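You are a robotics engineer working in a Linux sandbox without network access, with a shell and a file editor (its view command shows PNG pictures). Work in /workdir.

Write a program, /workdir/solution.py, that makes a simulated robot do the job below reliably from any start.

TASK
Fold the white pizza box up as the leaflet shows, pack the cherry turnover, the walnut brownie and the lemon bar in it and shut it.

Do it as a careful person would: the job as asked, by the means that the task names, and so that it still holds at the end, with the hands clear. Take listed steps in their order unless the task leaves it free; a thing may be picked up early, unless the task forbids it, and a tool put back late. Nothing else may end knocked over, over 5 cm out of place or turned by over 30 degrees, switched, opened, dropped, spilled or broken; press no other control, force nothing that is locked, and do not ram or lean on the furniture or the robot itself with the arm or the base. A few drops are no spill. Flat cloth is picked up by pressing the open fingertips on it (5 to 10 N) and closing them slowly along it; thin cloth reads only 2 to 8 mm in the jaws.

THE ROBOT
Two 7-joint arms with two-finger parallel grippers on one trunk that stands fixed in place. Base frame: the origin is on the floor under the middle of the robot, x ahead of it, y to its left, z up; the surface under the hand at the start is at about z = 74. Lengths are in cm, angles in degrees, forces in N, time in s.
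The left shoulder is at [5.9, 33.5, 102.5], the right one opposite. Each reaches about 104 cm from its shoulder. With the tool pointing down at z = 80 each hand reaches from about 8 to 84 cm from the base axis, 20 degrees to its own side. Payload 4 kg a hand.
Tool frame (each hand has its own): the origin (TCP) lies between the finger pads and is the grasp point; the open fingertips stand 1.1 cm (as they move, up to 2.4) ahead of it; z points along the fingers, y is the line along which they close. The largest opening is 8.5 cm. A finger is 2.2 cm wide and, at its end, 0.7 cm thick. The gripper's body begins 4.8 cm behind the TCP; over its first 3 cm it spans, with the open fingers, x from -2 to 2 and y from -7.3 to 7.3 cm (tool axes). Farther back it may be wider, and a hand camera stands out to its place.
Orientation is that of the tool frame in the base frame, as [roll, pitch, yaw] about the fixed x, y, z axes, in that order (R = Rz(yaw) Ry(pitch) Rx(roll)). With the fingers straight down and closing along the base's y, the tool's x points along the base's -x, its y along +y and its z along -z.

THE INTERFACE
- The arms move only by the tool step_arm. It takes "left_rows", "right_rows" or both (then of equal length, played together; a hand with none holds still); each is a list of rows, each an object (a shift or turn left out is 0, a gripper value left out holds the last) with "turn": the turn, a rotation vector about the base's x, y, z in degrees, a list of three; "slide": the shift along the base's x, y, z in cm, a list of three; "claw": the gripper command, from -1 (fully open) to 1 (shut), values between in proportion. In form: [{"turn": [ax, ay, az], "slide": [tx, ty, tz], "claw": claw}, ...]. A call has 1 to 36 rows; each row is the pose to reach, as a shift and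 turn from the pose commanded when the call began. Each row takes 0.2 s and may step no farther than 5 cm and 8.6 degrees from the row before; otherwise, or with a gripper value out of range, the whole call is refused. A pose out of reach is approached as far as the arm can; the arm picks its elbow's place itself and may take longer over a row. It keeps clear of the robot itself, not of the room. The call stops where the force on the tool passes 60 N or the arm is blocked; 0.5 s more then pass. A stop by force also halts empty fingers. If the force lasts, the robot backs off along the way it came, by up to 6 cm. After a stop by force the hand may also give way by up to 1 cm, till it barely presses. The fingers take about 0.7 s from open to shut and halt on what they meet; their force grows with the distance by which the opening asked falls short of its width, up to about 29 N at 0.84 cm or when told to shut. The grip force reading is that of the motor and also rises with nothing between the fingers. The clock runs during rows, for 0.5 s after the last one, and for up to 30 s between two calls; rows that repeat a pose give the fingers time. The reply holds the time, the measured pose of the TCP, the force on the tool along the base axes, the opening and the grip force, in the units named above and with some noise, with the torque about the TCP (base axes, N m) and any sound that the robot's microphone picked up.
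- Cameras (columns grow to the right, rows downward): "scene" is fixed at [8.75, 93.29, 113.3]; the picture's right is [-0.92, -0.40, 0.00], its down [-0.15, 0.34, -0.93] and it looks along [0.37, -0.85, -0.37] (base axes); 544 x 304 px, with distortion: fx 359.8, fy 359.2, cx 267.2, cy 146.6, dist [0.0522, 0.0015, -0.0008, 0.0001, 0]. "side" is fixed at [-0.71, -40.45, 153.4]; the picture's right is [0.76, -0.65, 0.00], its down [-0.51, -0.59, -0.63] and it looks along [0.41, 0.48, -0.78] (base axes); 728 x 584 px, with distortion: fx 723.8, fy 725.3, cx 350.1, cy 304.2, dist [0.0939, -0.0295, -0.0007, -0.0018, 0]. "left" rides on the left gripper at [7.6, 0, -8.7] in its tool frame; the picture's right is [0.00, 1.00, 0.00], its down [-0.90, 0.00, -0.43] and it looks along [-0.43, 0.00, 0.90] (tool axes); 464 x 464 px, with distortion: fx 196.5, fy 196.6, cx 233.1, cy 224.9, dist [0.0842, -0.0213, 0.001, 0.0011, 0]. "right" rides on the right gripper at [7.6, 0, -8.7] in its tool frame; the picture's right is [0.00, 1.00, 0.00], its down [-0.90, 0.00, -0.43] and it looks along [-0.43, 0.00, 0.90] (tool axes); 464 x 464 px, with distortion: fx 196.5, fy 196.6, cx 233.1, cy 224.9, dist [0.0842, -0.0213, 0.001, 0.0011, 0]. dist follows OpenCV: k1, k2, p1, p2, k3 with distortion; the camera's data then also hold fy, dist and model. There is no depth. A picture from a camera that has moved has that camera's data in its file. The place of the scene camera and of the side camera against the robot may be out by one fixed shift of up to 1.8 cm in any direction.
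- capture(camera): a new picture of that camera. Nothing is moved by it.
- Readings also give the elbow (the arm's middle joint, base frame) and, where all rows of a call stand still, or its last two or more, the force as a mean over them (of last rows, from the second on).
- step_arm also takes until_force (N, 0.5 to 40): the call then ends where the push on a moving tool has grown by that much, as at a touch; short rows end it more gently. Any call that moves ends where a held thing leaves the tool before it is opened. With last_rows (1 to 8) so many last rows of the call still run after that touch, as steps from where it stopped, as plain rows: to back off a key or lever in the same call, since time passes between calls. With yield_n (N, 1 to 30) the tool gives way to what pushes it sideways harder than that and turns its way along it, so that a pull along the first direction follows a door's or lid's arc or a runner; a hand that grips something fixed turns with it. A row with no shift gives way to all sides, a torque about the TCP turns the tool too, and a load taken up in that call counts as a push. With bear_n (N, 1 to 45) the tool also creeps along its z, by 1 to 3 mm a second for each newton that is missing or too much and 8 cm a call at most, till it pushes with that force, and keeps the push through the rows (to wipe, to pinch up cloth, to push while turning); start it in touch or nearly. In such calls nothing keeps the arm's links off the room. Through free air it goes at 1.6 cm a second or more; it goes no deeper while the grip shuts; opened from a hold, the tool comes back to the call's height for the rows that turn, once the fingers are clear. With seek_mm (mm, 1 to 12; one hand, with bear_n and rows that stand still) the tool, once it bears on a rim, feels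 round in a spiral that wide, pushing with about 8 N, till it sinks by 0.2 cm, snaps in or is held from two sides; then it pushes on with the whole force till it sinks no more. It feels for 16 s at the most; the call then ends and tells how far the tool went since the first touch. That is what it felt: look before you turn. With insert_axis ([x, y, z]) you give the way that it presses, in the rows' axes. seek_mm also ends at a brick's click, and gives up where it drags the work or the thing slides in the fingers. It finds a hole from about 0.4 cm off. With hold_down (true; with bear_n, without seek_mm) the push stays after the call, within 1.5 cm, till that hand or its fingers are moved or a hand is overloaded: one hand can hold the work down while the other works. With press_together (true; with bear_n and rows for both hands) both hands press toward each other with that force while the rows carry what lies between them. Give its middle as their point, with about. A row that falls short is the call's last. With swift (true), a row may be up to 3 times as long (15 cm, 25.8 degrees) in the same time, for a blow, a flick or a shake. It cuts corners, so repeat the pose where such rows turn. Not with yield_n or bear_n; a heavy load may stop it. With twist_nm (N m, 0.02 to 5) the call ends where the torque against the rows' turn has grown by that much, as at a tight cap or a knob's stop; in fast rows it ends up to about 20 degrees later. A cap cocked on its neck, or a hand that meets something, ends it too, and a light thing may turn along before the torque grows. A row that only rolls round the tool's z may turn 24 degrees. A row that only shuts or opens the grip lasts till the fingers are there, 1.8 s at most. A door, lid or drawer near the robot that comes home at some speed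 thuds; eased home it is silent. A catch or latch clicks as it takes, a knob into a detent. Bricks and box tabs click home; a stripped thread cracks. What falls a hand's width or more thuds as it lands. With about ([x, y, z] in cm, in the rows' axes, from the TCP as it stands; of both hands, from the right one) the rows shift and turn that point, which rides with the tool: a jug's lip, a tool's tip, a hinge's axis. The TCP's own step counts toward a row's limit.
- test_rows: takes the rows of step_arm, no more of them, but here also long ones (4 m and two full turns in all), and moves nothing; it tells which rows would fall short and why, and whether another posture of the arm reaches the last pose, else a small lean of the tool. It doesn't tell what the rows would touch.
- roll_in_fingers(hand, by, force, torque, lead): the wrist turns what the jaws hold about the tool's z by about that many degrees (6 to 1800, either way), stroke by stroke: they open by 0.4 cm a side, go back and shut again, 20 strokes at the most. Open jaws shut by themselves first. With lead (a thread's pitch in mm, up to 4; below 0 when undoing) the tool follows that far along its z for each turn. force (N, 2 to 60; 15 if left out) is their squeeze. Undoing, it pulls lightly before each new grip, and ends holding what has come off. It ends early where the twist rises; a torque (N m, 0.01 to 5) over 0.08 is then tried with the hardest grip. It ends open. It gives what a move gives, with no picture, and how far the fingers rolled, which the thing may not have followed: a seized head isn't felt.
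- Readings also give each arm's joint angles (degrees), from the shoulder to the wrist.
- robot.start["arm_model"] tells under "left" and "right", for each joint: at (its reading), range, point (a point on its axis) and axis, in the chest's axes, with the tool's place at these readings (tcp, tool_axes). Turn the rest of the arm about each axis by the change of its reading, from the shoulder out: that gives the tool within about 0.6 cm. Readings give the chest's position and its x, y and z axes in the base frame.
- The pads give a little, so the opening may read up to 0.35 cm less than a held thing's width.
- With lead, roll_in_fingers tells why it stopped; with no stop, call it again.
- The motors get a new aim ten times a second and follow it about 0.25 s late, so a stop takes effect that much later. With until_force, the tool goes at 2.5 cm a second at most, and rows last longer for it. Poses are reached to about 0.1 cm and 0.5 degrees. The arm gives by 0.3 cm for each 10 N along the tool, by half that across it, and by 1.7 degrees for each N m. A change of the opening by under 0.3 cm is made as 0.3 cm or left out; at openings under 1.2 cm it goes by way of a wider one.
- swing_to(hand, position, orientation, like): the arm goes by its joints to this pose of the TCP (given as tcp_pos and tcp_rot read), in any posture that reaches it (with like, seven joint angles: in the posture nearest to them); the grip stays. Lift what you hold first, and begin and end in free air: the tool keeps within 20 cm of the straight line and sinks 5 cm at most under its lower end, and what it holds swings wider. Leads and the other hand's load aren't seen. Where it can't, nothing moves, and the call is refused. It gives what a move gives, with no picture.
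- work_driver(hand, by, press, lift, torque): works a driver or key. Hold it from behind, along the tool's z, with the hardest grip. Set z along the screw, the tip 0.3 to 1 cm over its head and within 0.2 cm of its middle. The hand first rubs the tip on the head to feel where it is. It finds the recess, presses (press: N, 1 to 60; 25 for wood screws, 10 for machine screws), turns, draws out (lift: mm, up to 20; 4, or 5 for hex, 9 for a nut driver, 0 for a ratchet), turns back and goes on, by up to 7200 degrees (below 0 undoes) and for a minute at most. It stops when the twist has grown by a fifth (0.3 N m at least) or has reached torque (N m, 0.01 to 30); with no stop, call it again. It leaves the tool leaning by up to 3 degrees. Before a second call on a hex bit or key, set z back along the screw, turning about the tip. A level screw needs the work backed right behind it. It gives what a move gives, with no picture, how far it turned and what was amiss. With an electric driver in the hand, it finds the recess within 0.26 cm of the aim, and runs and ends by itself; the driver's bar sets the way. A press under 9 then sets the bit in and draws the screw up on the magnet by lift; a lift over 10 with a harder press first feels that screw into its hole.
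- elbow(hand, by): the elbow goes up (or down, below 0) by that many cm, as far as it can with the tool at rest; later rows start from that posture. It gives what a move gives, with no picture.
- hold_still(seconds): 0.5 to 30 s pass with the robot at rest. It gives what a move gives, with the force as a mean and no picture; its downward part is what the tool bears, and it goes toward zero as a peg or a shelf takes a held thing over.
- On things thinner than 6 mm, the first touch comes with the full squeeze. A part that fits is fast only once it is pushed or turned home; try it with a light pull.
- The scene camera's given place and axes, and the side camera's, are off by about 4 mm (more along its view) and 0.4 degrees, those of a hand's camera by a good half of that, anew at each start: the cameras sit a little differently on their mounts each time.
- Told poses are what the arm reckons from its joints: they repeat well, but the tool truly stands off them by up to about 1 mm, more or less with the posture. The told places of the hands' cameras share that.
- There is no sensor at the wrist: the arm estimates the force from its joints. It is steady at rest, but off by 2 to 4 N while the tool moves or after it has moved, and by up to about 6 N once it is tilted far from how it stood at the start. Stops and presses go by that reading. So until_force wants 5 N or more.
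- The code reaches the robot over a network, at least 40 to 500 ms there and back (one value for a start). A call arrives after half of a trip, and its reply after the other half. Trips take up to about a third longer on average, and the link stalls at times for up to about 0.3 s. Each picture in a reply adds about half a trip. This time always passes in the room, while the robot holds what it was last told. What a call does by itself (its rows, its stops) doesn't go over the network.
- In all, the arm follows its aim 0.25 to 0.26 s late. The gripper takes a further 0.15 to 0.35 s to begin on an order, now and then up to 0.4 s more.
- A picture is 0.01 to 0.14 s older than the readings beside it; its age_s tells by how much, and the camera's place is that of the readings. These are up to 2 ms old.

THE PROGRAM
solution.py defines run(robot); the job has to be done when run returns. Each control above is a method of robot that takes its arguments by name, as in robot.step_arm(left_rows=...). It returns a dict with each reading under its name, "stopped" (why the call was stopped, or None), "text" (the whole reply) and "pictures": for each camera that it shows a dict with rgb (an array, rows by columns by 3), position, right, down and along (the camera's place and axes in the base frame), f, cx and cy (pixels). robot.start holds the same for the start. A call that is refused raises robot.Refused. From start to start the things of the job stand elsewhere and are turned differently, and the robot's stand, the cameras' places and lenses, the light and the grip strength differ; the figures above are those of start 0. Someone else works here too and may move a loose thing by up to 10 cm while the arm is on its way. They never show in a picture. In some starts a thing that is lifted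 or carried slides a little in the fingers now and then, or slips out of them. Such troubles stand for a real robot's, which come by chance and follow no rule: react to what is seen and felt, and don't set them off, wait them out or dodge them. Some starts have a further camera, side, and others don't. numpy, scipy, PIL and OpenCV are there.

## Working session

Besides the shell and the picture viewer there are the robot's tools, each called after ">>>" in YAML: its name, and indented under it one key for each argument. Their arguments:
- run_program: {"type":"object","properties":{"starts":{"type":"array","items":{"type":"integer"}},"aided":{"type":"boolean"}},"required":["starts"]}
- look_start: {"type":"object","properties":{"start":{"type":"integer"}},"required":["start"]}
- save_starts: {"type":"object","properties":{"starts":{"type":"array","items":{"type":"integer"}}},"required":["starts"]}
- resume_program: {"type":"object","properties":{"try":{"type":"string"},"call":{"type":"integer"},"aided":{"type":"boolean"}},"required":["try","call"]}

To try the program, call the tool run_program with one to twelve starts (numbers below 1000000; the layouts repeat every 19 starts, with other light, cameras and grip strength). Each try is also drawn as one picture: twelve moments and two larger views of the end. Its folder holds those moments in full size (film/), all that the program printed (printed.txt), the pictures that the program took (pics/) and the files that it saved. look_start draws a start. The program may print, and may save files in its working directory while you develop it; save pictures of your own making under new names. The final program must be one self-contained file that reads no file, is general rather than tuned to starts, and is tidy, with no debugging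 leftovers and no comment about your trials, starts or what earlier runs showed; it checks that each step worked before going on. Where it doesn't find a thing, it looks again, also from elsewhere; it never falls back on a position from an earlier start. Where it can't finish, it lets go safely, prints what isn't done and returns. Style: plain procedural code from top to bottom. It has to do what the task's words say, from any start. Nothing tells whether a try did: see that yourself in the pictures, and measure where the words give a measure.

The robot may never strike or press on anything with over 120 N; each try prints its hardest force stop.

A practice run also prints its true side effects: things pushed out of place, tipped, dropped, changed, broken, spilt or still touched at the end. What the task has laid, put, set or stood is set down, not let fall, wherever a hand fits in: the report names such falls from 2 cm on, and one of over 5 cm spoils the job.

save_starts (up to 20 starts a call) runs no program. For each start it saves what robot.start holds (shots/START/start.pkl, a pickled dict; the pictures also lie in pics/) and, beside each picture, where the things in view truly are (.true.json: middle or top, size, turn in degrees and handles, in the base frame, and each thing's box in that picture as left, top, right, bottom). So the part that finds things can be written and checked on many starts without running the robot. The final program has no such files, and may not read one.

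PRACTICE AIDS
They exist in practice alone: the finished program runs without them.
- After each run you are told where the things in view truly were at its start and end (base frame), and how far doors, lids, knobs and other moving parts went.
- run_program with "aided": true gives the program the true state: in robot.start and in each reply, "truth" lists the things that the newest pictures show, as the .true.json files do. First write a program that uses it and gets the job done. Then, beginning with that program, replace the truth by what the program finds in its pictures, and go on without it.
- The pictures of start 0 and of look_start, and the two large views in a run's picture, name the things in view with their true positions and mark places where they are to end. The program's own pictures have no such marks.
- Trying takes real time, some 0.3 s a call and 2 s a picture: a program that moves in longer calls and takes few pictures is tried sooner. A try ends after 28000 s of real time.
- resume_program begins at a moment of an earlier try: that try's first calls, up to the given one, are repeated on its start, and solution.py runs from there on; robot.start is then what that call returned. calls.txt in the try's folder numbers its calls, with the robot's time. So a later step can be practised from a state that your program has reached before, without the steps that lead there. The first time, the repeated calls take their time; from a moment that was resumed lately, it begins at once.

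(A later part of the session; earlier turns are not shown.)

```bash
cd /workdir; cat dev/p1_head.py dev/p2_*.py dev/p3_*.py dev/p4_*.py
```

```text
"""Fold the pizza box, pack the three pastries in it and shut it.

Lengths are in cm, angles in degrees. Most places are given in the box frame: its origin is on the
table under the middle of the box's floor, y runs from the front wall to the lid, z is up, and +x is
the side farther from the robot.
"""
import cv2
import numpy as np
from scipy.optimize import least_squares
from scipy.spatial.transform import Rotation

X, Y, Z = np.eye(3)
TABLE = 74.0
CARD = 0.14          # half the card's thickness
CELL = 0.5           # cell of the table maps
MAP_X, MAP_Y = np.arange(5, 100, CELL), np.arange(-60, 85, CELL)
S = {}               # what the program knows: the robot, its aims, the box's pose and creases


class Failed(Exception):
    pass


def unit(v):
    return np.asarray(v, float) / np.linalg.norm(v)


def rot(axis, angle):
    return Rotation.from_rotvec(unit(axis) * np.radians(angle)).as_matrix()


def turn_between(R0, R1):
    return np.degrees(Rotation.from_matrix(R1 @ R0.T).as_rotvec())


def turned(by, R):
    return Rotation.from_rotvec(np.radians(by)).as_matrix() @ R


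def placed(points, place):
    """Points of a thing's own frame in the base frame, for a place (x, y, yaw) on the table."""
    return np.asarray(points, float) @ rot(Z, place[2]).T + [place[0], place[1], TABLE]


# ---------------------------------------------------------------- shapes

def both_ways(half):
    return half + [(-x, y) for x, y in reversed(half)]


# The blank's panels: the panel it hangs on, a point on its crease, its outward way and its outline.
PANELS = {
    "floor": (None, (0, 0), Y, both_ways([(9.15, -9.65), (9.15, 9.67)])),
    "front": ("floor", (0, -9.65), -Y, both_ways([(9.25, -9.65), (9.25, -14.45)])),
    "rim": ("front", (0, -14.45), -Y, both_ways([(8.9, -14.45), (8.9, -15.11)])),
    "inner": ("rim", (0, -15.11), -Y, both_ways([(8.9, -15.11), (8.55, -19.6), (6.8, -19.8)])),
    "back": ("floor", (0, 9.67), Y, both_ways([(9.15, 9.67), (9.15, 14.48)])),
    "lid": ("back", (0, 14.48), Y, both_ways([(8.85, 14.48), (8.85, 32.8)])),
    "flap": ("lid", (0, 32.8), Y, both_ways([(8.3, 32.8), (7.2, 36.7)])),
}
SIDE = {-1: "near ", 1: "far "}
for sign, side in SIDE.items():
    for part, parent, crease, out, outline in (
            ("side", "floor", (9.15, 0), sign * X, [(9.15, -9.3), (13.97, -9.3), (13.97, 9.3), (9.15, 9.3)]),
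            ("front ear", side + "side", (0, -9.3), -Y,
             [(9.4, -9.3), (13.85, -9.3), (13.85, -13.2), (12.8, -15.15), (9.4, -15.15)]),
            ("back ear", side + "side", (0, 9.3), Y, [(9.4, 9.3), (13.85, 9.3), (13.85, 13), (12.8, 14.8), (9.4, 14.8)]),
            ("wing", "lid", (8.7, 0), sign * X,
             [(8.7, 15.2), (9, 15.2), (10.5, 15.9), (11.8, 17.6), (12.82, 19.5), (12.82, 30.6), (8.9, 32.1)])):
        PANELS[side + part] = (parent, (sign * crease[0], crease[1]), out, [(sign * x, y) for x, y in outline])


def slab(outline, low, high):
    return np.array([(x, y, z) for x, y in outline for z in (low, high)], float)


def bar(length, width, height):
    return slab(both_ways([(length / 2, -width / 2), (length / 2, width / 2)]), 0, height)


TURNOVER = np.vstack([slab(both_ways([(4.6, -1.9), (4.5, -1.1), (3.9, 0.15), (2.9, 1.1), (1.5, 1.72), (0.4, 1.9)]), 0, 0.6),
                      slab(both_ways([(2.2, -0.9), (1.2, 0.3)]), 1.5, 2.0)])
# The pastries: the solid (x is its length), the opening that holds it gently and its place in the box.
PASTRIES = {
    "cherry turnover": (TURNOVER, 3.66, (0, -3.9, 0)),
    "walnut brownie": (bar(7.3, 4.0, 1.7), 3.96, (3.4, 3.4, 90)),
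    "lemon bar": (bar(8.1, 4.1, 2.0), 3.82, (-3.4, 3.4, 90)),
}


def on_panel(name, points, creases):
    """Where points of the flat blank that ride on this panel are, with the creases at these angles."""
    points = np.asarray(points, float)
    while name != "floor":
        parent, crease, out, _ = PANELS[name]
        pivot = np.r_[crease, CARD]
        points = (points - pivot) @ rot(np.cross(out, Z), creases.get(name, 0)).T + pivot
        name = parent
    return points


def box_solids(changed=None):
    creases = {**S["creases"], **(changed or {})}
    return [on_panel(name, slab(panel[3], 0, 2 * CARD), creases) for name, panel in PANELS.items()]


# ---------------------------------------------------------------- seeing

def view_of(picture, camera):
    """A picture with its pixels sorted: the table is told from all else by its green tint."""
    rgb = cv2.GaussianBlur(picture["rgb"].astype(np.float32), (0, 0), 0.7)
    red, green, blue = rgb.transpose(2, 0, 1)
    tint = (green - red) / (green + red + 10)
    greenish = (tint > 0.07) & (green > 60)
    table_tint, table_light = (np.median(v[greenish]) if greenish.any() else usual
                               for v, usual in ((tint, 0.14), (green, 160)))
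    light = rgb.max(axis=2) / table_light
    table = (tint > table_tint - 0.07) & (light > 0.35)
    warmth = (red - blue) / (red + blue + 10)
    brown = (tint < -0.08) & (light > 0.3) & (light < 0.8)
    gripper = cv2.morphologyEx(np.uint8((light < 0.45) & ~table & (tint > -0.08)), cv2.MORPH_OPEN, np.ones((4, 4))) > 0
    return dict(picture, camera=camera, green=(green - red) / table_light, light=light, warmth=warmth, table=table,
                brown=brown, gripper=gripper, axes=np.array([picture["right"], picture["down"], picture["along"]], float).T)


def in_camera(view, points):
    mount = S["mount"].get(view["camera"], np.zeros(6))
    seen = (np.asarray(points, float) - view["position"]) @ view["axes"]
    return turned(mount[3:], np.eye(3)).T.dot((seen - mount[:3]).reshape(-1, 3).T).T.reshape(seen.shape)


def pixels(view, points):
    seen = in_camera(view, points)
    depth = np.maximum(seen[..., 2], 1e-3)
    x, y = np.clip(seen[..., 0] / depth, -3, 3), np.clip(seen[..., 1] / depth, -3, 3)
    k1, k2, p1, p2, k3 = view.get("dist", np.zeros(5))
    r2 = np.minimum(x * x + y * y, 2.5)
    grow = 1 + r2 * (k1 + r2 * (k2 + r2 * k3))
    return np.stack([view["f"] * (x * grow + 2 * p1 * x * y + p2 * (r2 + 2 * x * x)) + view["cx"],
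                     view.get("fy", view["f"]) * (y * grow + 2 * p2 * x * y + p1 * (r2 + 2 * y * y)) + view["cy"]], -1)


def sample(image, at, outside=0.0):
    at = at.astype(np.float32)
    return cv2.remap(image.astype(np.float32), at[..., 0], at[..., 1], cv2.INTER_LINEAR, borderValue=outside)


def table_map(view, image, height=0.0):
    """A picture's values laid out over the table."""
    grid = np.stack(np.meshgrid(MAP_X, MAP_Y, [TABLE + height], indexing="ij"), -1)[:, :, 0]
    return sample(image, pixels(view, grid))


def shadows(view, solids, place, height=0.0):
    """Each solid's corners, as seen from the camera against the table (or a level above it)."""
    eye = np.array(view["position"], float)
    for solid in solids:
        rays = placed(solid, place) - eye
        yield (eye + rays * ((TABLE + height - eye[2]) / np.minimum(rays[:, 2:], -1.0)))[:, :2].astype(np.float32)


def cover(view, solids, place, height=0.0):
    """The cells of the table map that these solids hide."""
    mask = np.zeros((len(MAP_X), len(MAP_Y)), np.uint8)
    for shadow in shadows(view, solids, place, height):
        corners = (cv2.convexHull(shadow)[:, 0] - [MAP_X[0], MAP_Y[0]]) / CELL
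        cv2.fillConvexPoly(mask, np.round(16 * corners[:, ::-1]).astype(np.int32), 1, shift=4)
    return mask


def grown(mask, by):
    size = 2 * int(round(abs(by) / CELL)) + 1
    disc = cv2.getStructuringElement(cv2.MORPH_ELLIPSE, (size, size))
    return (cv2.dilate if by > 0 else cv2.erode)(mask.astype(np.uint8), disc)


def search(view, evidence, solids, near, yaws, band, height=0.0):
    """The place where the solids' outline best has evidence (+1) inside and table (-1) around it."""
    best = (-np.inf, None)
    for yaw in yaws:
        mask = cover(view, solids, (near[0], near[1], yaw), height)
        pattern = 2.0 * mask - grown(mask, band) - grown(mask, -band)
        rows, columns = np.nonzero(pattern)
        anchor = np.array([(columns.min() + columns.max()) // 2, (rows.min() + rows.max()) // 2])
        pattern = pattern[rows.min():rows.max() + 1, columns.min():columns.max() + 1]
        score = cv2.filter2D(evidence.astype(np.float32), -1, pattern / np.abs(pattern).sum(),
                             anchor=(int(anchor[0] - columns.min()), int(anchor[1] - rows.min())),
                             borderType=cv2.BORDER_CONSTANT)
        _, top, _, where = cv2.minMaxLoc(score)
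        if top > best[0]:
            best = (top, np.r_[near[:2] + CELL * (where - anchor)[::-1], yaw])
    return best


def outline(view, solids, place):
    """Points on the solids' outline in this view, as mixtures of their corners, and the outward ways in the picture.
    Steep panels seen from outside are left out, as they take on the table's tint."""
    flat = list(shadows(view, solids, place))
    rings = [cv2.convexHull(shadow, returnPoints=False)[:, 0] for shadow in flat]
    corners = placed(np.vstack(solids), place)
    single = np.split(np.eye(len(corners)), np.cumsum([len(solid) for solid in solids]))
    points, onward = [], []
    for k, (solid, ring) in enumerate(zip(solids, rings)):
        low, high = single[k][:2] @ corners
        if unit(high - low) @ unit(view["position"] - low) < -0.15 and unit(high - low)[2] > -0.5:
            continue
        others = [flat[j][rings[j]] for j in range(len(solids)) if j != k]
        for a, b in zip(ring, np.roll(ring, -1)):
            count = int(np.linalg.norm(solid[b] - solid[a]) / 0.6)
            way = flat[k][b] - flat[k][a]
            for part in (np.arange(count) + 0.5) / max(count, 1):
                beside = flat[k][a] + part * way + 0.5 * unit([way[1], -way[0]])
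                if all(cv2.pointPolygonTest(other, tuple(beside), True) < -0.4 for other in others):
                    points.append((1 - part) * single[k][a] + part * single[k][b])
                    onward.append(single[k][b] - single[k][a])
    points, onward = np.array(points), np.array(onward)
    along = pixels(view, (points + 0.02 * onward) @ corners) - pixels(view, points @ corners)
    along /= np.linalg.norm(along, axis=1, keepdims=True) + 1e-9
    return points, np.c_[-along[:, 1], along[:, 0]]


def edges(view, solids, place, reach):
    """For points of the outline, where the picture turns into table within reach; and how many were in sight."""
    mixtures, outward = outline(view, solids, place)
    points = mixtures @ placed(np.vstack(solids), place)
    at = pixels(view, points)
    span = np.clip(reach * view["f"] / in_camera(view, points)[:, 2], 2, 24)
    steps = np.arange(-28, 28.1, 0.5)
    rays = at[:, None] + steps[:, None] * outward[:, None]
    green, table, hidden = sample(view["green"], rays), sample(view["table"], rays), sample(view["gripper"], rays, 1.0)
    clean = (table[:, 10:] > 0.9) & (hidden[:, :-10] < 0.1) & (green[:, 10:] - green[:, :-10] > 0.075)
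    slope = np.where(clean & (np.abs(steps[5:-5]) <= span[:, None]), green[:, 6:-4] - green[:, 4:-6], 0)
    rows, peak = np.arange(len(points)), slope.argmax(axis=1)
    around = green[rows[:, None], peak[:, None] + np.arange(11)]
    shares = np.clip((around - around[:, :1]) / np.maximum(around[:, -1:] - around[:, :1], 1e-3), 0, 1)
    offset = steps[peak + 5] + 0.5 * (5.5 - shares.sum(axis=1))
    found = slope[rows, peak] > 0
    rays = points - view["position"]
    on_table = view["position"][0] + rays[:, 0] * (TABLE - view["position"][2]) / rays[:, 2] > S["edge"] + 0.5
    in_sight = (hidden[:, 50:63].max(axis=1) < 0.1) & on_table
    return (view, mixtures[found], outward[found], (at + offset[:, None] * outward)[found]), np.sum(found | in_sight)


def misses(matches, solids, place):
    """How far the outline lies off the edges found, in units of what is to be expected."""
    view, mixtures, outward, at = matches
    points = mixtures @ placed(np.vstack(solids), place)
    scale = view["f"] / in_camera(view, points)[:, 2]
    return np.sum((pixels(view, points) - at) * outward, axis=1) / np.hypot(0.4, scale * (0.04 + 0.03 * (points[:, 2] - TABLE)))


def fit(view, solids, place, bent=(), leeway=1.0):
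    """The place refined on the picture's edges, the count of points that agree and their share.
    The solids may also give toward (or away from) each of their bent forms."""
    corners, cuts = np.vstack(solids), np.cumsum([len(solid) for solid in solids])[:-1]
    bends = np.array([np.vstack(form) - corners for form in bent]).reshape((-1,) + corners.shape)
    guess = values = np.r_[place, np.zeros(len(bent))]
    scales = np.r_[leeway * np.array([0.5, 0.5, 1.5]), np.ones(len(bent))]

    def shaped(values):
        return np.split(corners + np.tensordot(values[3:], bends, 1), cuts), values[:3]

    def residuals(values):
        off = misses(matches, *shaped(values)) * 0.5 / reach
        return np.r_[np.sign(off) * np.sqrt(np.log1p(off ** 2)), (values - guess) / scales]

    for reach in (1.6 * leeway, 0.8, 0.5):
        matches, in_sight = edges(view, *shaped(values), reach)
        if len(matches[1]) < 8:
            return guess[:3], 0, 0.0
        values = least_squares(residuals, values, x_scale=scales, ftol=1e-4).x
    agree = np.sum(np.abs(misses(matches, *shaped(values))) < 2.5)
    return values[:3], agree, agree / max(in_sight, 1)


def card_evidence(view):
    return table_map(view, 1.0 * (~view["table"] & (view["light"] > 0.7)) - view["table"])


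# ---------------------------------------------------------------- moving

SHOULDER = {"left": np.array([5.9, 33.5, 102.5]), "right": np.array([5.9, -33.5, 102.5])}
OTHER = {"left": "right", "right": "left"}
DOWN = np.diag([-1.0, 1.0, -1.0])
POSTURE = {"left": [-30, 25, -45, 90, 20, 85, 60], "right": [-25, 25, -45, 90, 20, 85, 60]}     # joints mid-range
HOME_YAWS = {"left": (40, 300), "right": (-290, 10)}
OPEN = 8.5
FACE = 1.1           # half a finger's width


def tool(yaw, tilt=0.0, toward=0.0):
    """Fingers down, turned by yaw, with the wrist leaning by tilt toward a heading."""
    return rot(rot(Z, toward) @ Y, tilt) @ rot(Z, yaw) @ DOWN


def tips_ahead(width):
    return np.sqrt(5.71 ** 2 - (width / 2 - 0.55) ** 2) - 3.27


def pose(point, R, width=0.0, finger=(0, 0, 0), frame=None):
    """The row that puts the middle of the fingertips (shifted by finger, in tool axes) at a point of the box."""
    frame = S["box"] if frame is None else frame
    return placed(point - R @ (finger + tips_ahead(width) * Z), frame), rot(Z, frame[2]) @ R, width


def measured(hand):
    reply = S["reply"]
    return (np.array(reply[hand + "_tcp_pos"], float),
            Rotation.from_euler("xyz", reply[hand + "_tcp_rot"], degrees=True).as_matrix())


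def force(hand):
    return np.array(S["reply"][hand + "_force"], float)


def opening(hand):
    return float(np.clip(S["reply"][hand + "_gripper_width"], 0, OPEN))


def carrying():
    """Whether the right hand's fingers bear on a pastry. The force is small, so it is read up to three times."""
    for _ in range(3 if S["load"] else 0):
        if S["reply"]["right_finger_force"] > 0.35:
            return True
        wait(0.5)
    return False


def fingertip(hand, finger=(0, 0, 0)):
    """Where the middle of the fingertips (shifted by finger) is, in the box frame."""
    p, R = measured(hand)
    return (p + R @ (finger + tips_ahead(opening(hand)) * Z) - placed([0, 0, 0], S["box"])) @ rot(Z, S["box"][2])


def pushed_back(hand):
    """How far the hand is kept from its aim by what it touches, in the box's axes."""
    return (measured(hand)[0] - S[hand][0]) @ rot(Z, S["box"][2])


def wait(seconds):
    S["reply"] = S["robot"].hold_still(seconds=seconds)


def rows_along(start, way, step, turn):
    rows = []
    p0, R0 = start
    for p1, R1, width in way:
        by = turn_between(R0, R1)
        count = max(1, int(np.ceil(max(np.linalg.norm(p1 - p0) / step, np.linalg.norm(by) / turn))))
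        rows += [(p0 + (p1 - p0) * k / count, turned(by * k / count, R0), width) for k in range(1, count + 1)]
        p0, R0 = p1, R1
    return rows


def play(hand, rows, **options):
    """One call of step_arm. A stop leaves both arms where they are, so a hand that holds down presses anew."""
    p0, R0 = S[hand]
    orders = [{"slide": (p - p0).tolist(), "turn": turn_between(R0, R).tolist()} for p, R, _ in rows]
    for order, (_, _, width) in zip(orders, rows):
        if width is not None:
            order["claw"] = float(np.clip(1 - width / 4.26, -1, 1))
    reply = S["reply"] = S["robot"].step_arm(**{hand + "_rows": orders}, **options)
    S["clicks"] += reply["text"].count("click")
    trouble = reply["stopped"] or ("out of reach" if "out of reach" in reply["text"] else None)
    S[hand] = measured(hand) if trouble else rows[-1][:2]
    if reply["stopped"]:
        other, aim = OTHER[hand], S[OTHER[hand]]
        S[other] = measured(other)
        if np.linalg.norm(S[other][0] - aim[0]) > 0.5 and S["holder"] == other:
            play(other, rows_along(S[other], [aim + (None,)], 0.6, 8))
    return trouble


def go(hand, way, step=3.0, turn=8.0, **options):
    """Move through the poses (position, axes, opening); fails where the hand is stopped or falls short."""
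    rows = rows_along(S[hand], way, step, turn)
    while rows:
        trouble = play(hand, rows[:36], **options)
        if trouble and S["load"] and not carrying():
            raise Failed("the pastry has slipped out of the fingers")
        if trouble and "left the tool" in trouble:
            done = int(trouble.split("row ")[1].split()[0])
            rest = rows[min(done, len(rows) - 1):]
            rows = rows_along(S[hand], rest[:1], step, turn) + rest[1:]
        elif trouble and not (trouble == "out of reach" and np.linalg.norm(S[hand][0] - rows[:36][-1][0]) < 0.3):
            raise Failed("the %s hand could not go on (%s)" % (hand, trouble.split(";")[0]))
        else:
            rows = rows_along(S[hand], rows[36:37], step, turn) + rows[37:]


def lower(hand, target):
    """A short way near things: it ends at a touch."""
    go(hand, [target], step=0.5, until_force=12)


def set_opening(hand, width):
    go(hand, [S[hand] + (width,)] * 4)


def wrist_distance(hand, wrist):
    return np.linalg.norm(wrist - SHOULDER[hand], axis=-1)


def in_reach(hand, point, R, frame=None, farthest=69.0):
    """The tool's axes, leant as far as it takes to bring the wrist within the arm's range."""
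    frame = S["box"] if frame is None else frame
    for _ in range(45):
        arm = placed(point - 33.4 * R[:, 2], frame) - SHOULDER[hand]
        if 26.5 < np.linalg.norm(arm) < farthest:
            break
        R = rot(np.cross(Z, arm @ rot(Z, frame[2])), 1.0 if np.linalg.norm(arm) < 40 else -1.0) @ R
    return R


def yaw_and_lean(hand, R):
    """The tool's yaw, within the range of this hand's wrist, and its lean from upright."""
    yaw = np.degrees(np.arctan2(-R[1, 0] - R[0, 1], R[1, 1] - R[0, 0]))
    yaw = (yaw + 45) % 360 - 45 if hand == "left" else (yaw - 45) % -360 + 45
    return np.r_[yaw, turn_between(tool(yaw), R)]


def home(hand):
    """A place on the hand's own side where it can turn freely."""
    y = np.clip(S["box"][1] + 45, 50, 64) if hand == "left" else min(S["box"][1] - 34, -18)
    return np.array([41, y, TABLE + 24])


def take_posture(hand):
    """Swing the arm, high over the table, into the posture from which the wrist turns freely either way."""
    side = np.sign(SHOULDER[hand][1])
    for x, y, z in ((40, 38, 110), (44, 30, 112), (36, 44, 106)):
        try:
            S["reply"] = S["robot"].swing_to(hand=hand, position=[x, side * y, z], orientation=[180, 0, -90 * side],
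                                             like=POSTURE[hand])
        except S["robot"].Refused:
            continue
        S[hand] = measured(hand)
        return
    raise Failed("the %s arm cannot swing round" % hand)


def travel(hand, target, height=12.0, alone=False):
    """Up, across and down to the target. Wide turns are made at home, unless the other hand is far off."""
    (p0, R0), (p1, R1, width) = S[hand], target
    start, end = yaw_and_lean(hand, R0), yaw_and_lean(hand, R1)
    stops = [(p0, start)]
    if abs(end[0] - start[0]) > 60 and not alone:
        stops += [(home(hand), np.r_[np.clip(axes[0], *HOME_YAWS[hand]), 0, 0, 0]) for axes in (start, end)]
    stops = [(np.r_[p[:2], max(p[2], TABLE + height)], a) for p, a in stops + [(p1, end)]]
    way = [(stops[0][0], R0, None)]
    for (pa, a), (pb, b) in zip(stops, stops[1:]):
        count = int(max(np.linalg.norm(b - a) / 8, np.linalg.norm(pb - pa) / 4)) + 1
        for part in np.arange(1, count + 1) / count:
            axes = a + part * (b - a)
            way.append((pa + part * (pb - pa), turned(axes[1:], tool(axes[0])), width))
    go(hand, way + [target], step=4.5, turn=8.5)


def park(hand, height=12.0):
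    yaw = np.clip(yaw_and_lean(hand, S[hand][1])[0], *HOME_YAWS[hand])
    travel(hand, (home(hand) + max(0, height - 24) * Z, tool(yaw), None), height, alone=True)
```

```bash
cd /workdir; cat dev/p5_*.py dev/p6_*.py
```

```text
# ---------------------------------------------------------------- finding things

def take(camera):
    """A picture from rest. A hand that looks is in free air, so its aim is where it stands."""
    wait(0.5)
    if camera in OTHER and np.linalg.norm(pushed_back(camera)) > 0.25:
        S[camera] = measured(camera)
    return view_of(S["robot"].capture(camera=camera)["pictures"][camera], camera)


def likeliest(view, options):
    """Note the setting of the creases that the view bears out best; the first one where it tells nothing."""
    evidence = table_map(view, 0.5 * (~view["table"] & ~view["gripper"]) - view["table"])
    evidence[MAP_X < S["edge"] + 1] = 0
    scores = [np.sum(evidence * cover(view, box_solids(option), S["box"])) for option in options]
    S["creases"].update(options[int(np.argmax(scores)) if max(scores) > scores[0] + 6 else 0])


def box_in(view):
    """The box's place in this view: where it was, or wherever else it clearly fits better. None if in doubt."""
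    solids = box_solids()
    bent = [box_solids({name: angle + (9 if angle < 0 else 4)}) for name, angle in S["creases"].items() if angle]
    place, count, share = fit(view, solids, S["box"], bent, 0.5)
    if share < 0.85:
        found = search(view, card_evidence(view), solids, S["box"], S["box"][2] + np.arange(-45, 46, 3), 2.5)[1]
        other = max((fit(view, solids, guess, bent) for guess in (S["box"], found)), key=lambda result: result[1])
        if other[1] > 1.15 * count + 5:
            return other[0] if other[1] >= 70 and other[2] > 0.7 else None
    return place if count >= 25 and share > 0.6 else None


def note_food(view):
    """Keep the map of the clear table up to date, as pastries may have been moved."""
    food = table_map(view, view["brown"] | (view["warmth"] > 0.25)) > 0.3
    food[(grown(cover(view, box_solids(), S["box"]), 1.5) > 0) | (MAP_X < S["edge"] + 2)[:, None]] = False
    S["clear"] = S["clear"] & (grown(food, 2.0) == 0) | (table_map(view, view["table"]) > 0.9)


def look(hand, options=({},)):
    """Find the box and the likeliest of these settings of its creases, from where the hand is or else from higher up.
    Returns the view and how far the box had moved."""
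    for rise in (0, 8, 8):
        if rise:
            play(hand, rows_along(S[hand], [(S[hand][0] + rise * Z, S[hand][1], None)], 3, 8))
        view = take(hand)
        likeliest(view, options)
        place = box_in(view)
        if place is not None:
            ends = [[0, -12, 0], [0, 28, 0]]
            moved = np.linalg.norm(placed(ends, place) - placed(ends, S["box"]), axis=1).max()
            S["box"] = place
            likeliest(view, options)
            note_food(view)
            return view, moved
    raise Failed("the box is not to be seen")


def hover(hand, point, R, width=0.0, finger=(0, 0, 0), height=10.0, options=({},)):
    """Bring the hand over a point of the box and make sure that the box is still there."""
    for _ in range(3):
        travel(hand, pose(np.r_[point[:2], height], R, width, finger), height)
        if look(hand, options)[1] < 1.5:
            return
        if S["holder"]:
            raise Failed("the box has slid from under the hand")
    raise Failed("the box does not stay in place")


def look_over(hand, y, R, height=18.0, options=({},)):
    """A view from over the box's middle line, with the other hand parked."""
    point = np.array([0, y, height])
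    travel(hand, pose(point, in_reach(hand, point, R), OPEN), height, alone=True)
    return look(hand, options)


def first_sight(pictures):
    views = [view_of(picture, camera) for camera, picture in pictures.items()]
    evidence = np.clip(sum(card_evidence(view) * (1 if view["camera"] in OTHER else 0.4) for view in views), -1, 1)
    overhead = {"position": [50, 0, 1000]}
    return search(overhead, evidence, box_solids(), np.array([50.0, 5.0]), np.arange(-180, 180, 3), 2.5)


def calibrate(views):
    """Fit the flat blank's place together with the way each hand's camera sits on its mount."""
    def settle(values):
        S["box"], S["mount"] = values[:3], {"left": values[3:9], "right": values[9:]}

    def residuals(values):
        settle(values)
        return np.concatenate([misses(m, solids, values[:3]) for m in matches] + [3 * values[3:] / np.tile([0.2] * 3 + [0.25] * 3, 2)])

    solids, values = box_solids(), np.r_[S["box"], np.zeros(12)]
    for reach in (1.6, 0.8, 0.5):
        settle(values)
        matches = [edges(view, solids, values[:3], reach)[0] for view in views]
        values = least_squares(residuals, values, loss="soft_l1", f_scale=2.0).x
    settle(values)


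def map_table(views):
    """Note the table's near edge, and where the table is clear (or hidden only by the blank)."""
    table = sum(table_map(view, view["table"]) > 0.9 for view in views) > 0
    S["edge"] = MAP_X[np.argmax(table.sum(axis=1) > 30)]
    S["clear"] = table | (grown(cover(views[0], box_solids(), S["box"]), 1.0) > 0) | (MAP_X < S["edge"] + 1.5)[:, None]


def survey():
    """Find the blank and the clear part of the table, looking from several sides with each hand."""
    score, S["box"] = first_sight(S["robot"].start["pictures"])
    for hand in OTHER:
        take_posture(hand)
    for hand in OTHER:
        park(hand)
    if score < 0.4:
        score, S["box"] = first_sight({camera: take(camera) for camera in ("left", "right", "scene")})
    views = []
    for hand, y, yaws in (("left", 10, (0, 90, 180)), ("right", -4, (-180, -90, 0))):
        for yaw, height in zip(yaws, (24, 15, 24)):
            view, moved = look_over(hand, y, tool(yaw - S["box"][2]), height)
            if views and moved > 1.5:
                raise Failed("the blank has moved")
            views.append(view)
        park(hand)
    calibrate(views)
    map_table(views)


def pastry_in(view, name, near=None):
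    """The place of a pastry on the table in this view, or None."""
    solids = [PASTRIES[name][0]]
    dark, warm = view["light"] < 0.8, view["warmth"] > 0.25
    own = {"cherry turnover": warm & ~dark, "walnut brownie": view["brown"],
           "lemon bar": ~warm & ~dark & ~view["table"]}[name]
    own = table_map(view, own, 1.0)
    solid = table_map(view, ~view["table"] & ~view["gripper"], 1.0)
    evidence = solid * (cv2.blur(own, (5, 5)) > 0.2) - table_map(view, view["table"], 1.0)
    evidence[grown(cover(view, box_solids(), S["box"], 1.0), 0.5) > 0] = -0.5
    evidence[MAP_X < S["edge"]] = 0
    near = np.array(view["position"][:2]) if near is None else near
    score, place = search(view, evidence, solids, near, np.arange(0, 360 if name == "cherry turnover" else 180, 10), 1.0, 1.0)
    place = search(view, evidence, solids, place, place[2] + np.arange(-20, 21, 5), 1.0, 1.0)[1]
    place, count, share = fit(view, solids, place)
    colour = np.mean(own[cover(view, solids, place, 1.0) > 0])
    return place if score > 0.5 and share > 0.7 and colour > 0.35 else None


def find_pastry(name):
    """Look over the table from one place after another."""
    for x, y in ((48, -16), (38, -24), (60, -10), (58, -30), (40, 0)):
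        point = np.array([x, y, 24])
        travel("right", pose(point, in_reach("right", point, tool(0), (0, 0, 0)), OPEN, frame=(0, 0, 0)), alone=True)
        place = pastry_in(take("right"), name)
        if place is not None:
            return place
    raise Failed("the %s is not to be seen" % name)


def footprint(name, place, margin):
    """A pastry's outline on the box's floor, with a margin."""
    length, width = np.ptp(PASTRIES[name][0][:, :2], axis=0) + 2 * margin
    return cv2.boxPoints(((place[0], place[1]), (length, width), place[2]))


def food_in_box():
    """The place (in the box frame) and size of the food in the box that is not yet accounted for, or None."""
    view = look_over("right", -7.5, tool(-90))[0]
    steps = np.arange(-8.4, 8.41, 0.1)
    at = pixels(view, placed(np.stack(np.meshgrid(steps, steps, [1.4]), -1)[:, :, 0], S["box"]))
    warmth, light = sample(view["warmth"], at), sample(view["light"], at)
    food = np.uint8((warmth > np.percentile(warmth, 40) + 0.13) | (light < 0.45 * np.median(light)))
    food[sample(view["table"] | view["gripper"], at) > 0.1] = 0
    for name, place in S["packed"].items():
        cv2.fillConvexPoly(food, np.int32((footprint(name, place, 0.6) - steps[0]) / 0.1), 0)
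    count, patches = cv2.connectedComponents(cv2.dilate(food, np.ones((7, 7))))
    rows, columns = max((np.nonzero(food * (patches == k)) for k in range(count)), key=lambda cells: len(cells[0]))
    if len(rows) < 100:
        return None
    (x, y), size, yaw = cv2.minAreaRect(np.float32(np.c_[steps[columns], steps[rows]]))
    return (np.array([x, y, yaw + 90 * (size[0] < size[1])]), np.sort(size)[::-1]) if min(size) > 1.2 else None

# ---------------------------------------------------------------- holding and moving the box

def press(hand, load):
    """Press straight down with the fingertips, which are just over the card, as hard as asked or as the arm will."""
    tare = force(hand)
    outward = unit((S[hand][0] - SHOULDER[hand]) * [1, 1, 0])
    go(hand, [(S[hand][0] - 0.5 * Z, S[hand][1], None)])
    for want in (load / 2, load, load, load):
        miss = want * Z - (force(hand) - tare)
        shift = -0.05 * miss - 0.02 * (miss[2] * outward + (miss @ outward) * Z)
        shift *= np.clip((3.0 - np.linalg.norm(pushed_back(hand))) / np.linalg.norm(shift), 0, 1)
        go(hand, [(S[hand][0] + shift, S[hand][1], None)], step=0.4)
    S["holder"] = hand
    if force(hand)[2] - tare[2] < 0.4 * load:
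        raise Failed("the %s hand bears on nothing" % hand)


def hold(hand, point, R, load):
    """Hold the box down at a point of its floor or lid."""
    R = in_reach(hand, np.r_[point, 0], R)
    hover(hand, point, R)
    lower(hand, pose(np.r_[point, 1.0], R))
    press(hand, load)


def release():
    hand, S["holder"] = S["holder"], None
    p = measured(hand)[0]
    go(hand, [(p + 0.1 * Z, S[hand][1], None), (p + Z, S[hand][1], None)], step=0.5)


def best_place(clear, reached):
    """Where the box suits a step best: these areas of its frame clear, these points in reach of an upright hand."""
    def cost(x, y):
        total = abs(x - 46) + 0.6 * abs(y - 8) + 10 * max(0, S["edge"] + 12 - x)
        for x0, x1, y0, y1 in clear:
            total += np.sum(~S["clear"][np.ix_((MAP_X > x + x0) & (MAP_X < x + x1), (MAP_Y > y + y0) & (MAP_Y < y + y1))])
        for hand, point in reached:
            distance = wrist_distance(hand, placed(np.r_[point, 32.5], (x, y, 0)))
            total += 40 * max(0, 26 - distance, distance - 71)
        return total

    best = min(((x, y) for x in range(30, 60) for y in range(4, 34)), key=lambda place: cost(*place))
    good = cost(*S["box"][:2]) < cost(*best) + 3 or np.linalg.norm(S["box"][:2] - best) < 0.7
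    return None if good and abs(S["box"][2]) < 4 else np.r_[best, 0.0]


def place_box(clear, reached):
    """Slide the box by its near side to where the next step has room, if it is not there already."""
    target = best_place(clear, reached)
    if target is None:
        return
    park("left")
    point = np.array([-9.15, -2, 2.4])
    R = in_reach("right", point, tool(-90), farthest=71)
    hover("right", point, R, 4.0)
    lower("right", pose(point, R, 4.0))
    go("right", [pose(point, R)] * 4)
    if not 0.12 < opening("right") < 0.7:
        raise Failed("the near side is not between the fingers")
    start = S["box"]
    go("right", [pose(point, R, frame=start + part * (target - start)) for part in np.linspace(0, 1, 16)[1:]], step=1.0)
    S["box"] = target
    set_opening("right", 3.5)
    hover("right", point, R, 4.0)
    if np.linalg.norm(S["box"][:2] - target[:2]) > 2 or abs(S["box"][2]) > 4:
        raise Failed("the box did not come along")


# ---------------------------------------------------------------- folding

EAR_BACK = -20       # the floor bends a side's ears back as the side is folded over


def inner_face(R, out):
    """From the fingertips' middle to the fingers' narrow face that looks against out, in tool axes."""
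    return -np.sign(out @ R[:, 0]) * FACE * X


def behind_panel(crease, out, length, angle, R, under, bite=0.0):
    """The row that has the open fingers' narrow faces behind the edge of a panel that stands at this angle."""
    cos, sin = np.cos(np.radians(angle)), np.sin(np.radians(angle))
    if angle < 90:
        off, z = length * cos + CARD * sin - bite, length * sin - CARD * cos - under
    else:
        off, z = (length - under) * cos + (CARD - bite) * sin, (length - under) * sin - (CARD - bite) * cos
    return pose(crease + off * out + (CARD + z) * Z, R, OPEN, inner_face(R, out))


def lift_edge(hand, crease, out, length, R, give):
    """Get a flat panel off the table. One finger pushes on its edge and lifts it by friction; then the hand
    swivels so that the other finger, still down at the table, takes it over, and rises with it.
    Returns whether it is felt there, its angle, the hand's sag and how far it aims into the edge."""
    along, half, lift = np.cross(Z, out), OPEN / 2 + 0.35, 0.62
    swivel, roll = 4.0, np.degrees(lift / (2 * half))

    def finger(first):
        return inner_face(R, out) + (1 if first else -1) * np.sign(along @ R[:, 1]) * half * Y

    def at(first, gap, z, swivelled, rolled):
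        point = crease + (length + gap) * out + (1 if first else -1) * half * along + z * Z
        return pose(point, rot(Z, swivelled) @ rot(out, rolled) @ rot(along, 1) @ R, OPEN, finger(first))

    lower(hand, at(True, 0.7, 0.6, swivel, 0))
    go(hand, [at(True, 0.5, -0.17, swivel, -1), at(True, -0.6, -0.17, swivel, -1)], step=0.2)
    bite = np.clip(0.6 + give - pushed_back(hand) @ out, 0.4, 1.3)
    go(hand, [at(True, -bite, -0.17, swivel, -1), at(True, -bite, 0.25, swivel, 0.4 * roll)], step=0.12, turn=1)
    sag = np.clip(0.25 - fingertip(hand, finger(True))[2], -0.3, 0.3)
    go(hand, [at(True, -bite, lift + sag, swivel, roll)], step=0.12, turn=1)
    sag = np.clip(sag + lift - fingertip(hand, finger(True))[2], -0.3, 0.4)
    bite += 0.05
    way = [at(True, -bite, lift + sag, swivel, roll), at(False, -bite, sag, -swivel, roll)]
    for z in np.arange(0.2, 0.45 * length, 0.2):
        left = np.interp(z / length, [0.15, 0.4], [1, 0])
        way.append(at(False, np.sqrt(length ** 2 - (z + lift) ** 2) - length - bite, z + sag, -swivel * left, roll * left))
    go(hand, way[:2], step=0.15, turn=1.3)
    go(hand, way[2:])
    return pushed_back(hand) @ out > 0.4 * give, np.degrees(np.arcsin((z + lift) / length)), sag, bite


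def raise_panel(hand, crease, out, length, R, top, give=0.75):
    """Lift a flat panel and bend it up to the angle top; the fingers stay on it.
    A panel that is never felt may stand part way up already, so the last attempt goes on regardless."""
    for attempt in range(4):
        if attempt:
            go(hand, [(S[hand][0] + rot(Z, S["box"][2]) @ (2.0 * out), S[hand][1], None)])
        hover(hand, crease + (length + 0.7) * out, R, OPEN, inner_face(R, out))
        felt, start, sag, bite = lift_edge(hand, crease, out, length, R, give + 0.07 * attempt)
        if felt:
            break
    way = []
    for angle in np.linspace(start + 3, top, int((top - start) / 4)):
        p, axes, _ = behind_panel(crease, out, length, angle, R, np.interp(angle, [35, 70], [0.62, 1.0]),
                                  np.interp(angle, [start, 60], [bite, 0.35]))
        way.append((p + np.interp(angle, [35, 90], [sag, 0]) * Z, axes, OPEN))
    go(hand, way)


def fold_panel(hand, name, y, length, R, top):
    """Fold a side, a wing or the flap. Card springs back to 0.6 of the angle it was kept at, so it goes to top."""
    _, (crease_x, _), out, _ = PANELS[name]
    crease, rest = np.array([crease_x, y, 0]), 0.6 * top
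    raise_panel(hand, crease, out, length, R, top)
    aim = top
    for _ in range(3):
        touch = fingertip(hand, inner_face(R, out)) - crease - CARD * Z
        angle = np.degrees(np.arctan2(touch[2], touch @ out) + np.arcsin(CARD / np.hypot(touch[2], touch @ out)))
        if angle > top - 1.5:
            break
        aim += min(top - angle, 8)
        go(hand, [behind_panel(crease, out, length, aim, R, 1.0, 0.35)], step=0.2)
    wait(25)
    go(hand, [behind_panel(crease, out, length, a, R, 1.0) for a in np.arange(top, rest - 30, -8)])
    if name.endswith("side"):
        S["creases"].update({name.replace("side", ear): EAR_BACK for ear in ("front ear", "back ear")})
    travel(hand, pose(crease + (length + 0.7) * out + 15 * Z, R, OPEN, inner_face(R, out)))
    likeliest(take(hand), [{name: angle} for angle in (rest, 35, 0)])
    if S["creases"][name] != rest:
        raise Failed("the %s does not stand" % name)
    release()


def fold_near_side():
    if wrist_distance("right", placed([-7, 0, 35], S["box"])) < 72:
        hold("left", (4, 0), tool(180, 15, 45), 35)
        fold_panel("right", "near side", 0, 4.82, tool(0), 148)
    else:
        hold("right", (3, 0), tool(-180, 20, -70), 35)
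        fold_panel("left", "near side", 0, 4.82, tool(0), 148)


BLANK_AREAS = [(-13.5, 15.5, -17, 34), (-10.5, 10.5, -24.5, -17)]


def fold_far_side():
    place_box(BLANK_AREAS + [(0, 23, -6, 6)], [("left", (16, 0))])
    park("left")
    hold("right", (-4, 0), tool(0, 15, -135), 35)
    fold_panel("left", "far side", 0, 4.82, tool(180), 148)


def fold_ear(hand, sign, way_y, R, top):
    """Swing an ear in with the shut fingers, which stand behind it like a post."""
    corner = np.array([sign * 9.15, way_y * 9.3, 2.0])
    R = in_reach(hand, corner + 2 * sign * X, R, farthest=72)

    def post(angle, over=0.0):
        turn = rot(Z, sign * way_y * angle)
        along, behind = turn @ (way_y * Y), turn @ (sign * X)
        gap = CARD + FACE * abs(behind @ R[:, 0]) + 1.3 * abs(behind @ R[:, 1])
        return pose(corner + 3.8 * along + gap * behind + over * Z, R)

    travel(hand, post(-42, 6), 10)
    lower(hand, post(-42))
    go(hand, [post(angle) for angle in np.linspace(-42, top, 24)])
    wait(10)
    go(hand, [post(angle) for angle in np.linspace(top, 55, 9)])


def fold_ears(hand, end, R, top):
    """Fold in those of the ears at one end that are seen to stick out."""
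    way_y, rest = 1 if end == "back" else -1, 0.58 * top
    names = {sign: "%s%s ear" % (side, end) for sign, side in SIDE.items()}
    options = [{}] + [{names[-1]: a, names[1]: b} for a in (rest, EAR_BACK) for b in (rest, EAR_BACK)]
    point = np.array([0, way_y * 14, 14])
    for _ in range(3):
        hover(hand, point, in_reach(hand, point, R), OPEN, height=14, options=options)
        if all(S["creases"][name] == rest for name in names.values()):
            return
        for sign, name in names.items():
            if S["creases"][name] != rest:
                fold_ear(hand, sign, way_y, R, top)
                S["creases"][name] = rest
    raise Failed("one of the %s ears is not folded in" % end)


def fold_back_ears():
    place_box(BLANK_AREAS + [(0, 16, -15, 15)], [("left", (-13, 12)), ("right", (11, -12))])
    park("left")
    hold("right", (0, -5), tool(-270, 20, -90), 15)
    fold_ears("left", "back", tool(270), 165)
    release()


def hold_behind_front():
    if S["holder"] != "left":
        park("right")
        hold("left", (0, 5), tool(270, 20, 90), 35)


def fold_front_ears():
    hold_behind_front()
    fold_ears("right", "front", tool(-270), 146)


def raise_front():
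    """Stand the front wall up and bend its inner part over, which then springs half way back."""
    hold_behind_front()
    R = tool(-270)
    raise_panel("right", np.array([0, -9.65, 0]), -Y, 10.22, R, 88, give=0.55)
    over = [pose([0, -9.35, 4.94] + rot(X, -angle) @ [0, -CARD, 4.2], R, OPEN, inner_face(R, -Y))
            for angle in np.arange(5, 86, 5)]
    go("right", over)
    go("right", over[::-2] + [pose([0, -16, 10.5], R, OPEN, inner_face(R, -Y))])
    travel("right", pose([0, -20, 14], R, OPEN))
    likeliest(take("right"), [dict(front=50, rim=28, inner=10), dict(front=0, rim=0, inner=0)])
    if S["creases"]["front"] == 0:
        raise Failed("the front wall is still flat")


def outer_finger(y, z, tilt, width=4.0):
    """The right hand astride the front wall, with the outer finger's pad at this place."""
    return pose([0, y, z], tool(0, tilt, -90), width, -width / 2 * Y)


def roll_inner_wall():
    """Push the front wall upright with one finger while the other rolls the inner wall down behind it."""
    hold_behind_front()
    travel("right", outer_finger(-18, 3.4, 50), 16)
    go("right", [outer_finger(-9.6, 3.8, 50)], step=0.6)
    go("right", [outer_finger(-9.5, 3.0, 30), outer_finger(-9.5, 2.5, 15), outer_finger(-9.5, 2.3, 0)], step=0.4, turn=3)
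    go("right", [outer_finger(-9.5, z, 0, width) for z, width in ((2.1, 3.2), (1.6, 2.4), (1.2, 1.6)) for _ in range(3)])
    go("right", [outer_finger(-9.7, 1.1, 0, 0.85)] * 6)
    release()


def press_tabs_home():
    """The left hand presses on the wall's top, and the right one pinches ever more till the tabs find their slots."""
    R = tool(180, 20, 30)
    go("left", [pose([3, 4, 9], tool(270, 20, 90)), pose([7, -2, 8], tool(225, 25, 45)), pose([7, -9.25, 8], R)])
    lower("left", pose([7, -9.25, 6.3], R))
    press("left", 50)
    for width in (0.55, 0.25, 0.0, 0.7):
        if S["clicks"] < 2:
            set_opening("right", 1.6)
            go("right", [S["right"] + (width,)] * 7)
    release()
    go("left", [pose([7, -9.25, 9], R), pose([7, 4, 12], R)])
    set_opening("right", 4.5)
    travel("right", pose([0, -9.3, 12], tool(0), 4.5))


def lock_front():
    """The wall counts as locked once its tabs are heard to click and it is seen to stand."""
    locked, sprung = dict(front=90, rim=88, inner=92), dict(front=53, rim=54, inner=42)
    if S["clicks"] < 2:
        roll_inner_wall()
        S["creases"].update(sprung)
        press_tabs_home()
    park("left")
    look_over("right", -6, tool(0), options=[locked, sprung] if S["clicks"] else [sprung, locked])
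    if not S["clicks"] or S["creases"]["front"] != 90:
        S["clicks"] = 0
        raise Failed("the front wall's tabs have not caught")


BOX_AREAS = [(-13.5, 10.5, -12.5, 41)]


def fold_far_wing():
    place_box(BOX_AREAS + [(0, 22, 19, 31)], [("left", (15, 25))])
    park("left")
    hold("right", (-2.5, 24.5), tool(0, 20, -110), 35)
    fold_panel("left", "far wing", 25, 4.12, tool(180), 146)


def fold_near_wing():
    place_box(BOX_AREAS, [("left", (-14.7, 25))])
    park("left")
    hold("right", (2.5, 24.5), tool(-180, 20, -70), 35)
    fold_panel("left", "near wing", 25, 4.12, tool(0), 146)


def fold_flap():
    park("left")
    hold("right", (0, 19.5), tool(0, 15, -110), 35)
    fold_panel("left", "flap", 32.8, 3.9, tool(270), 136)
```

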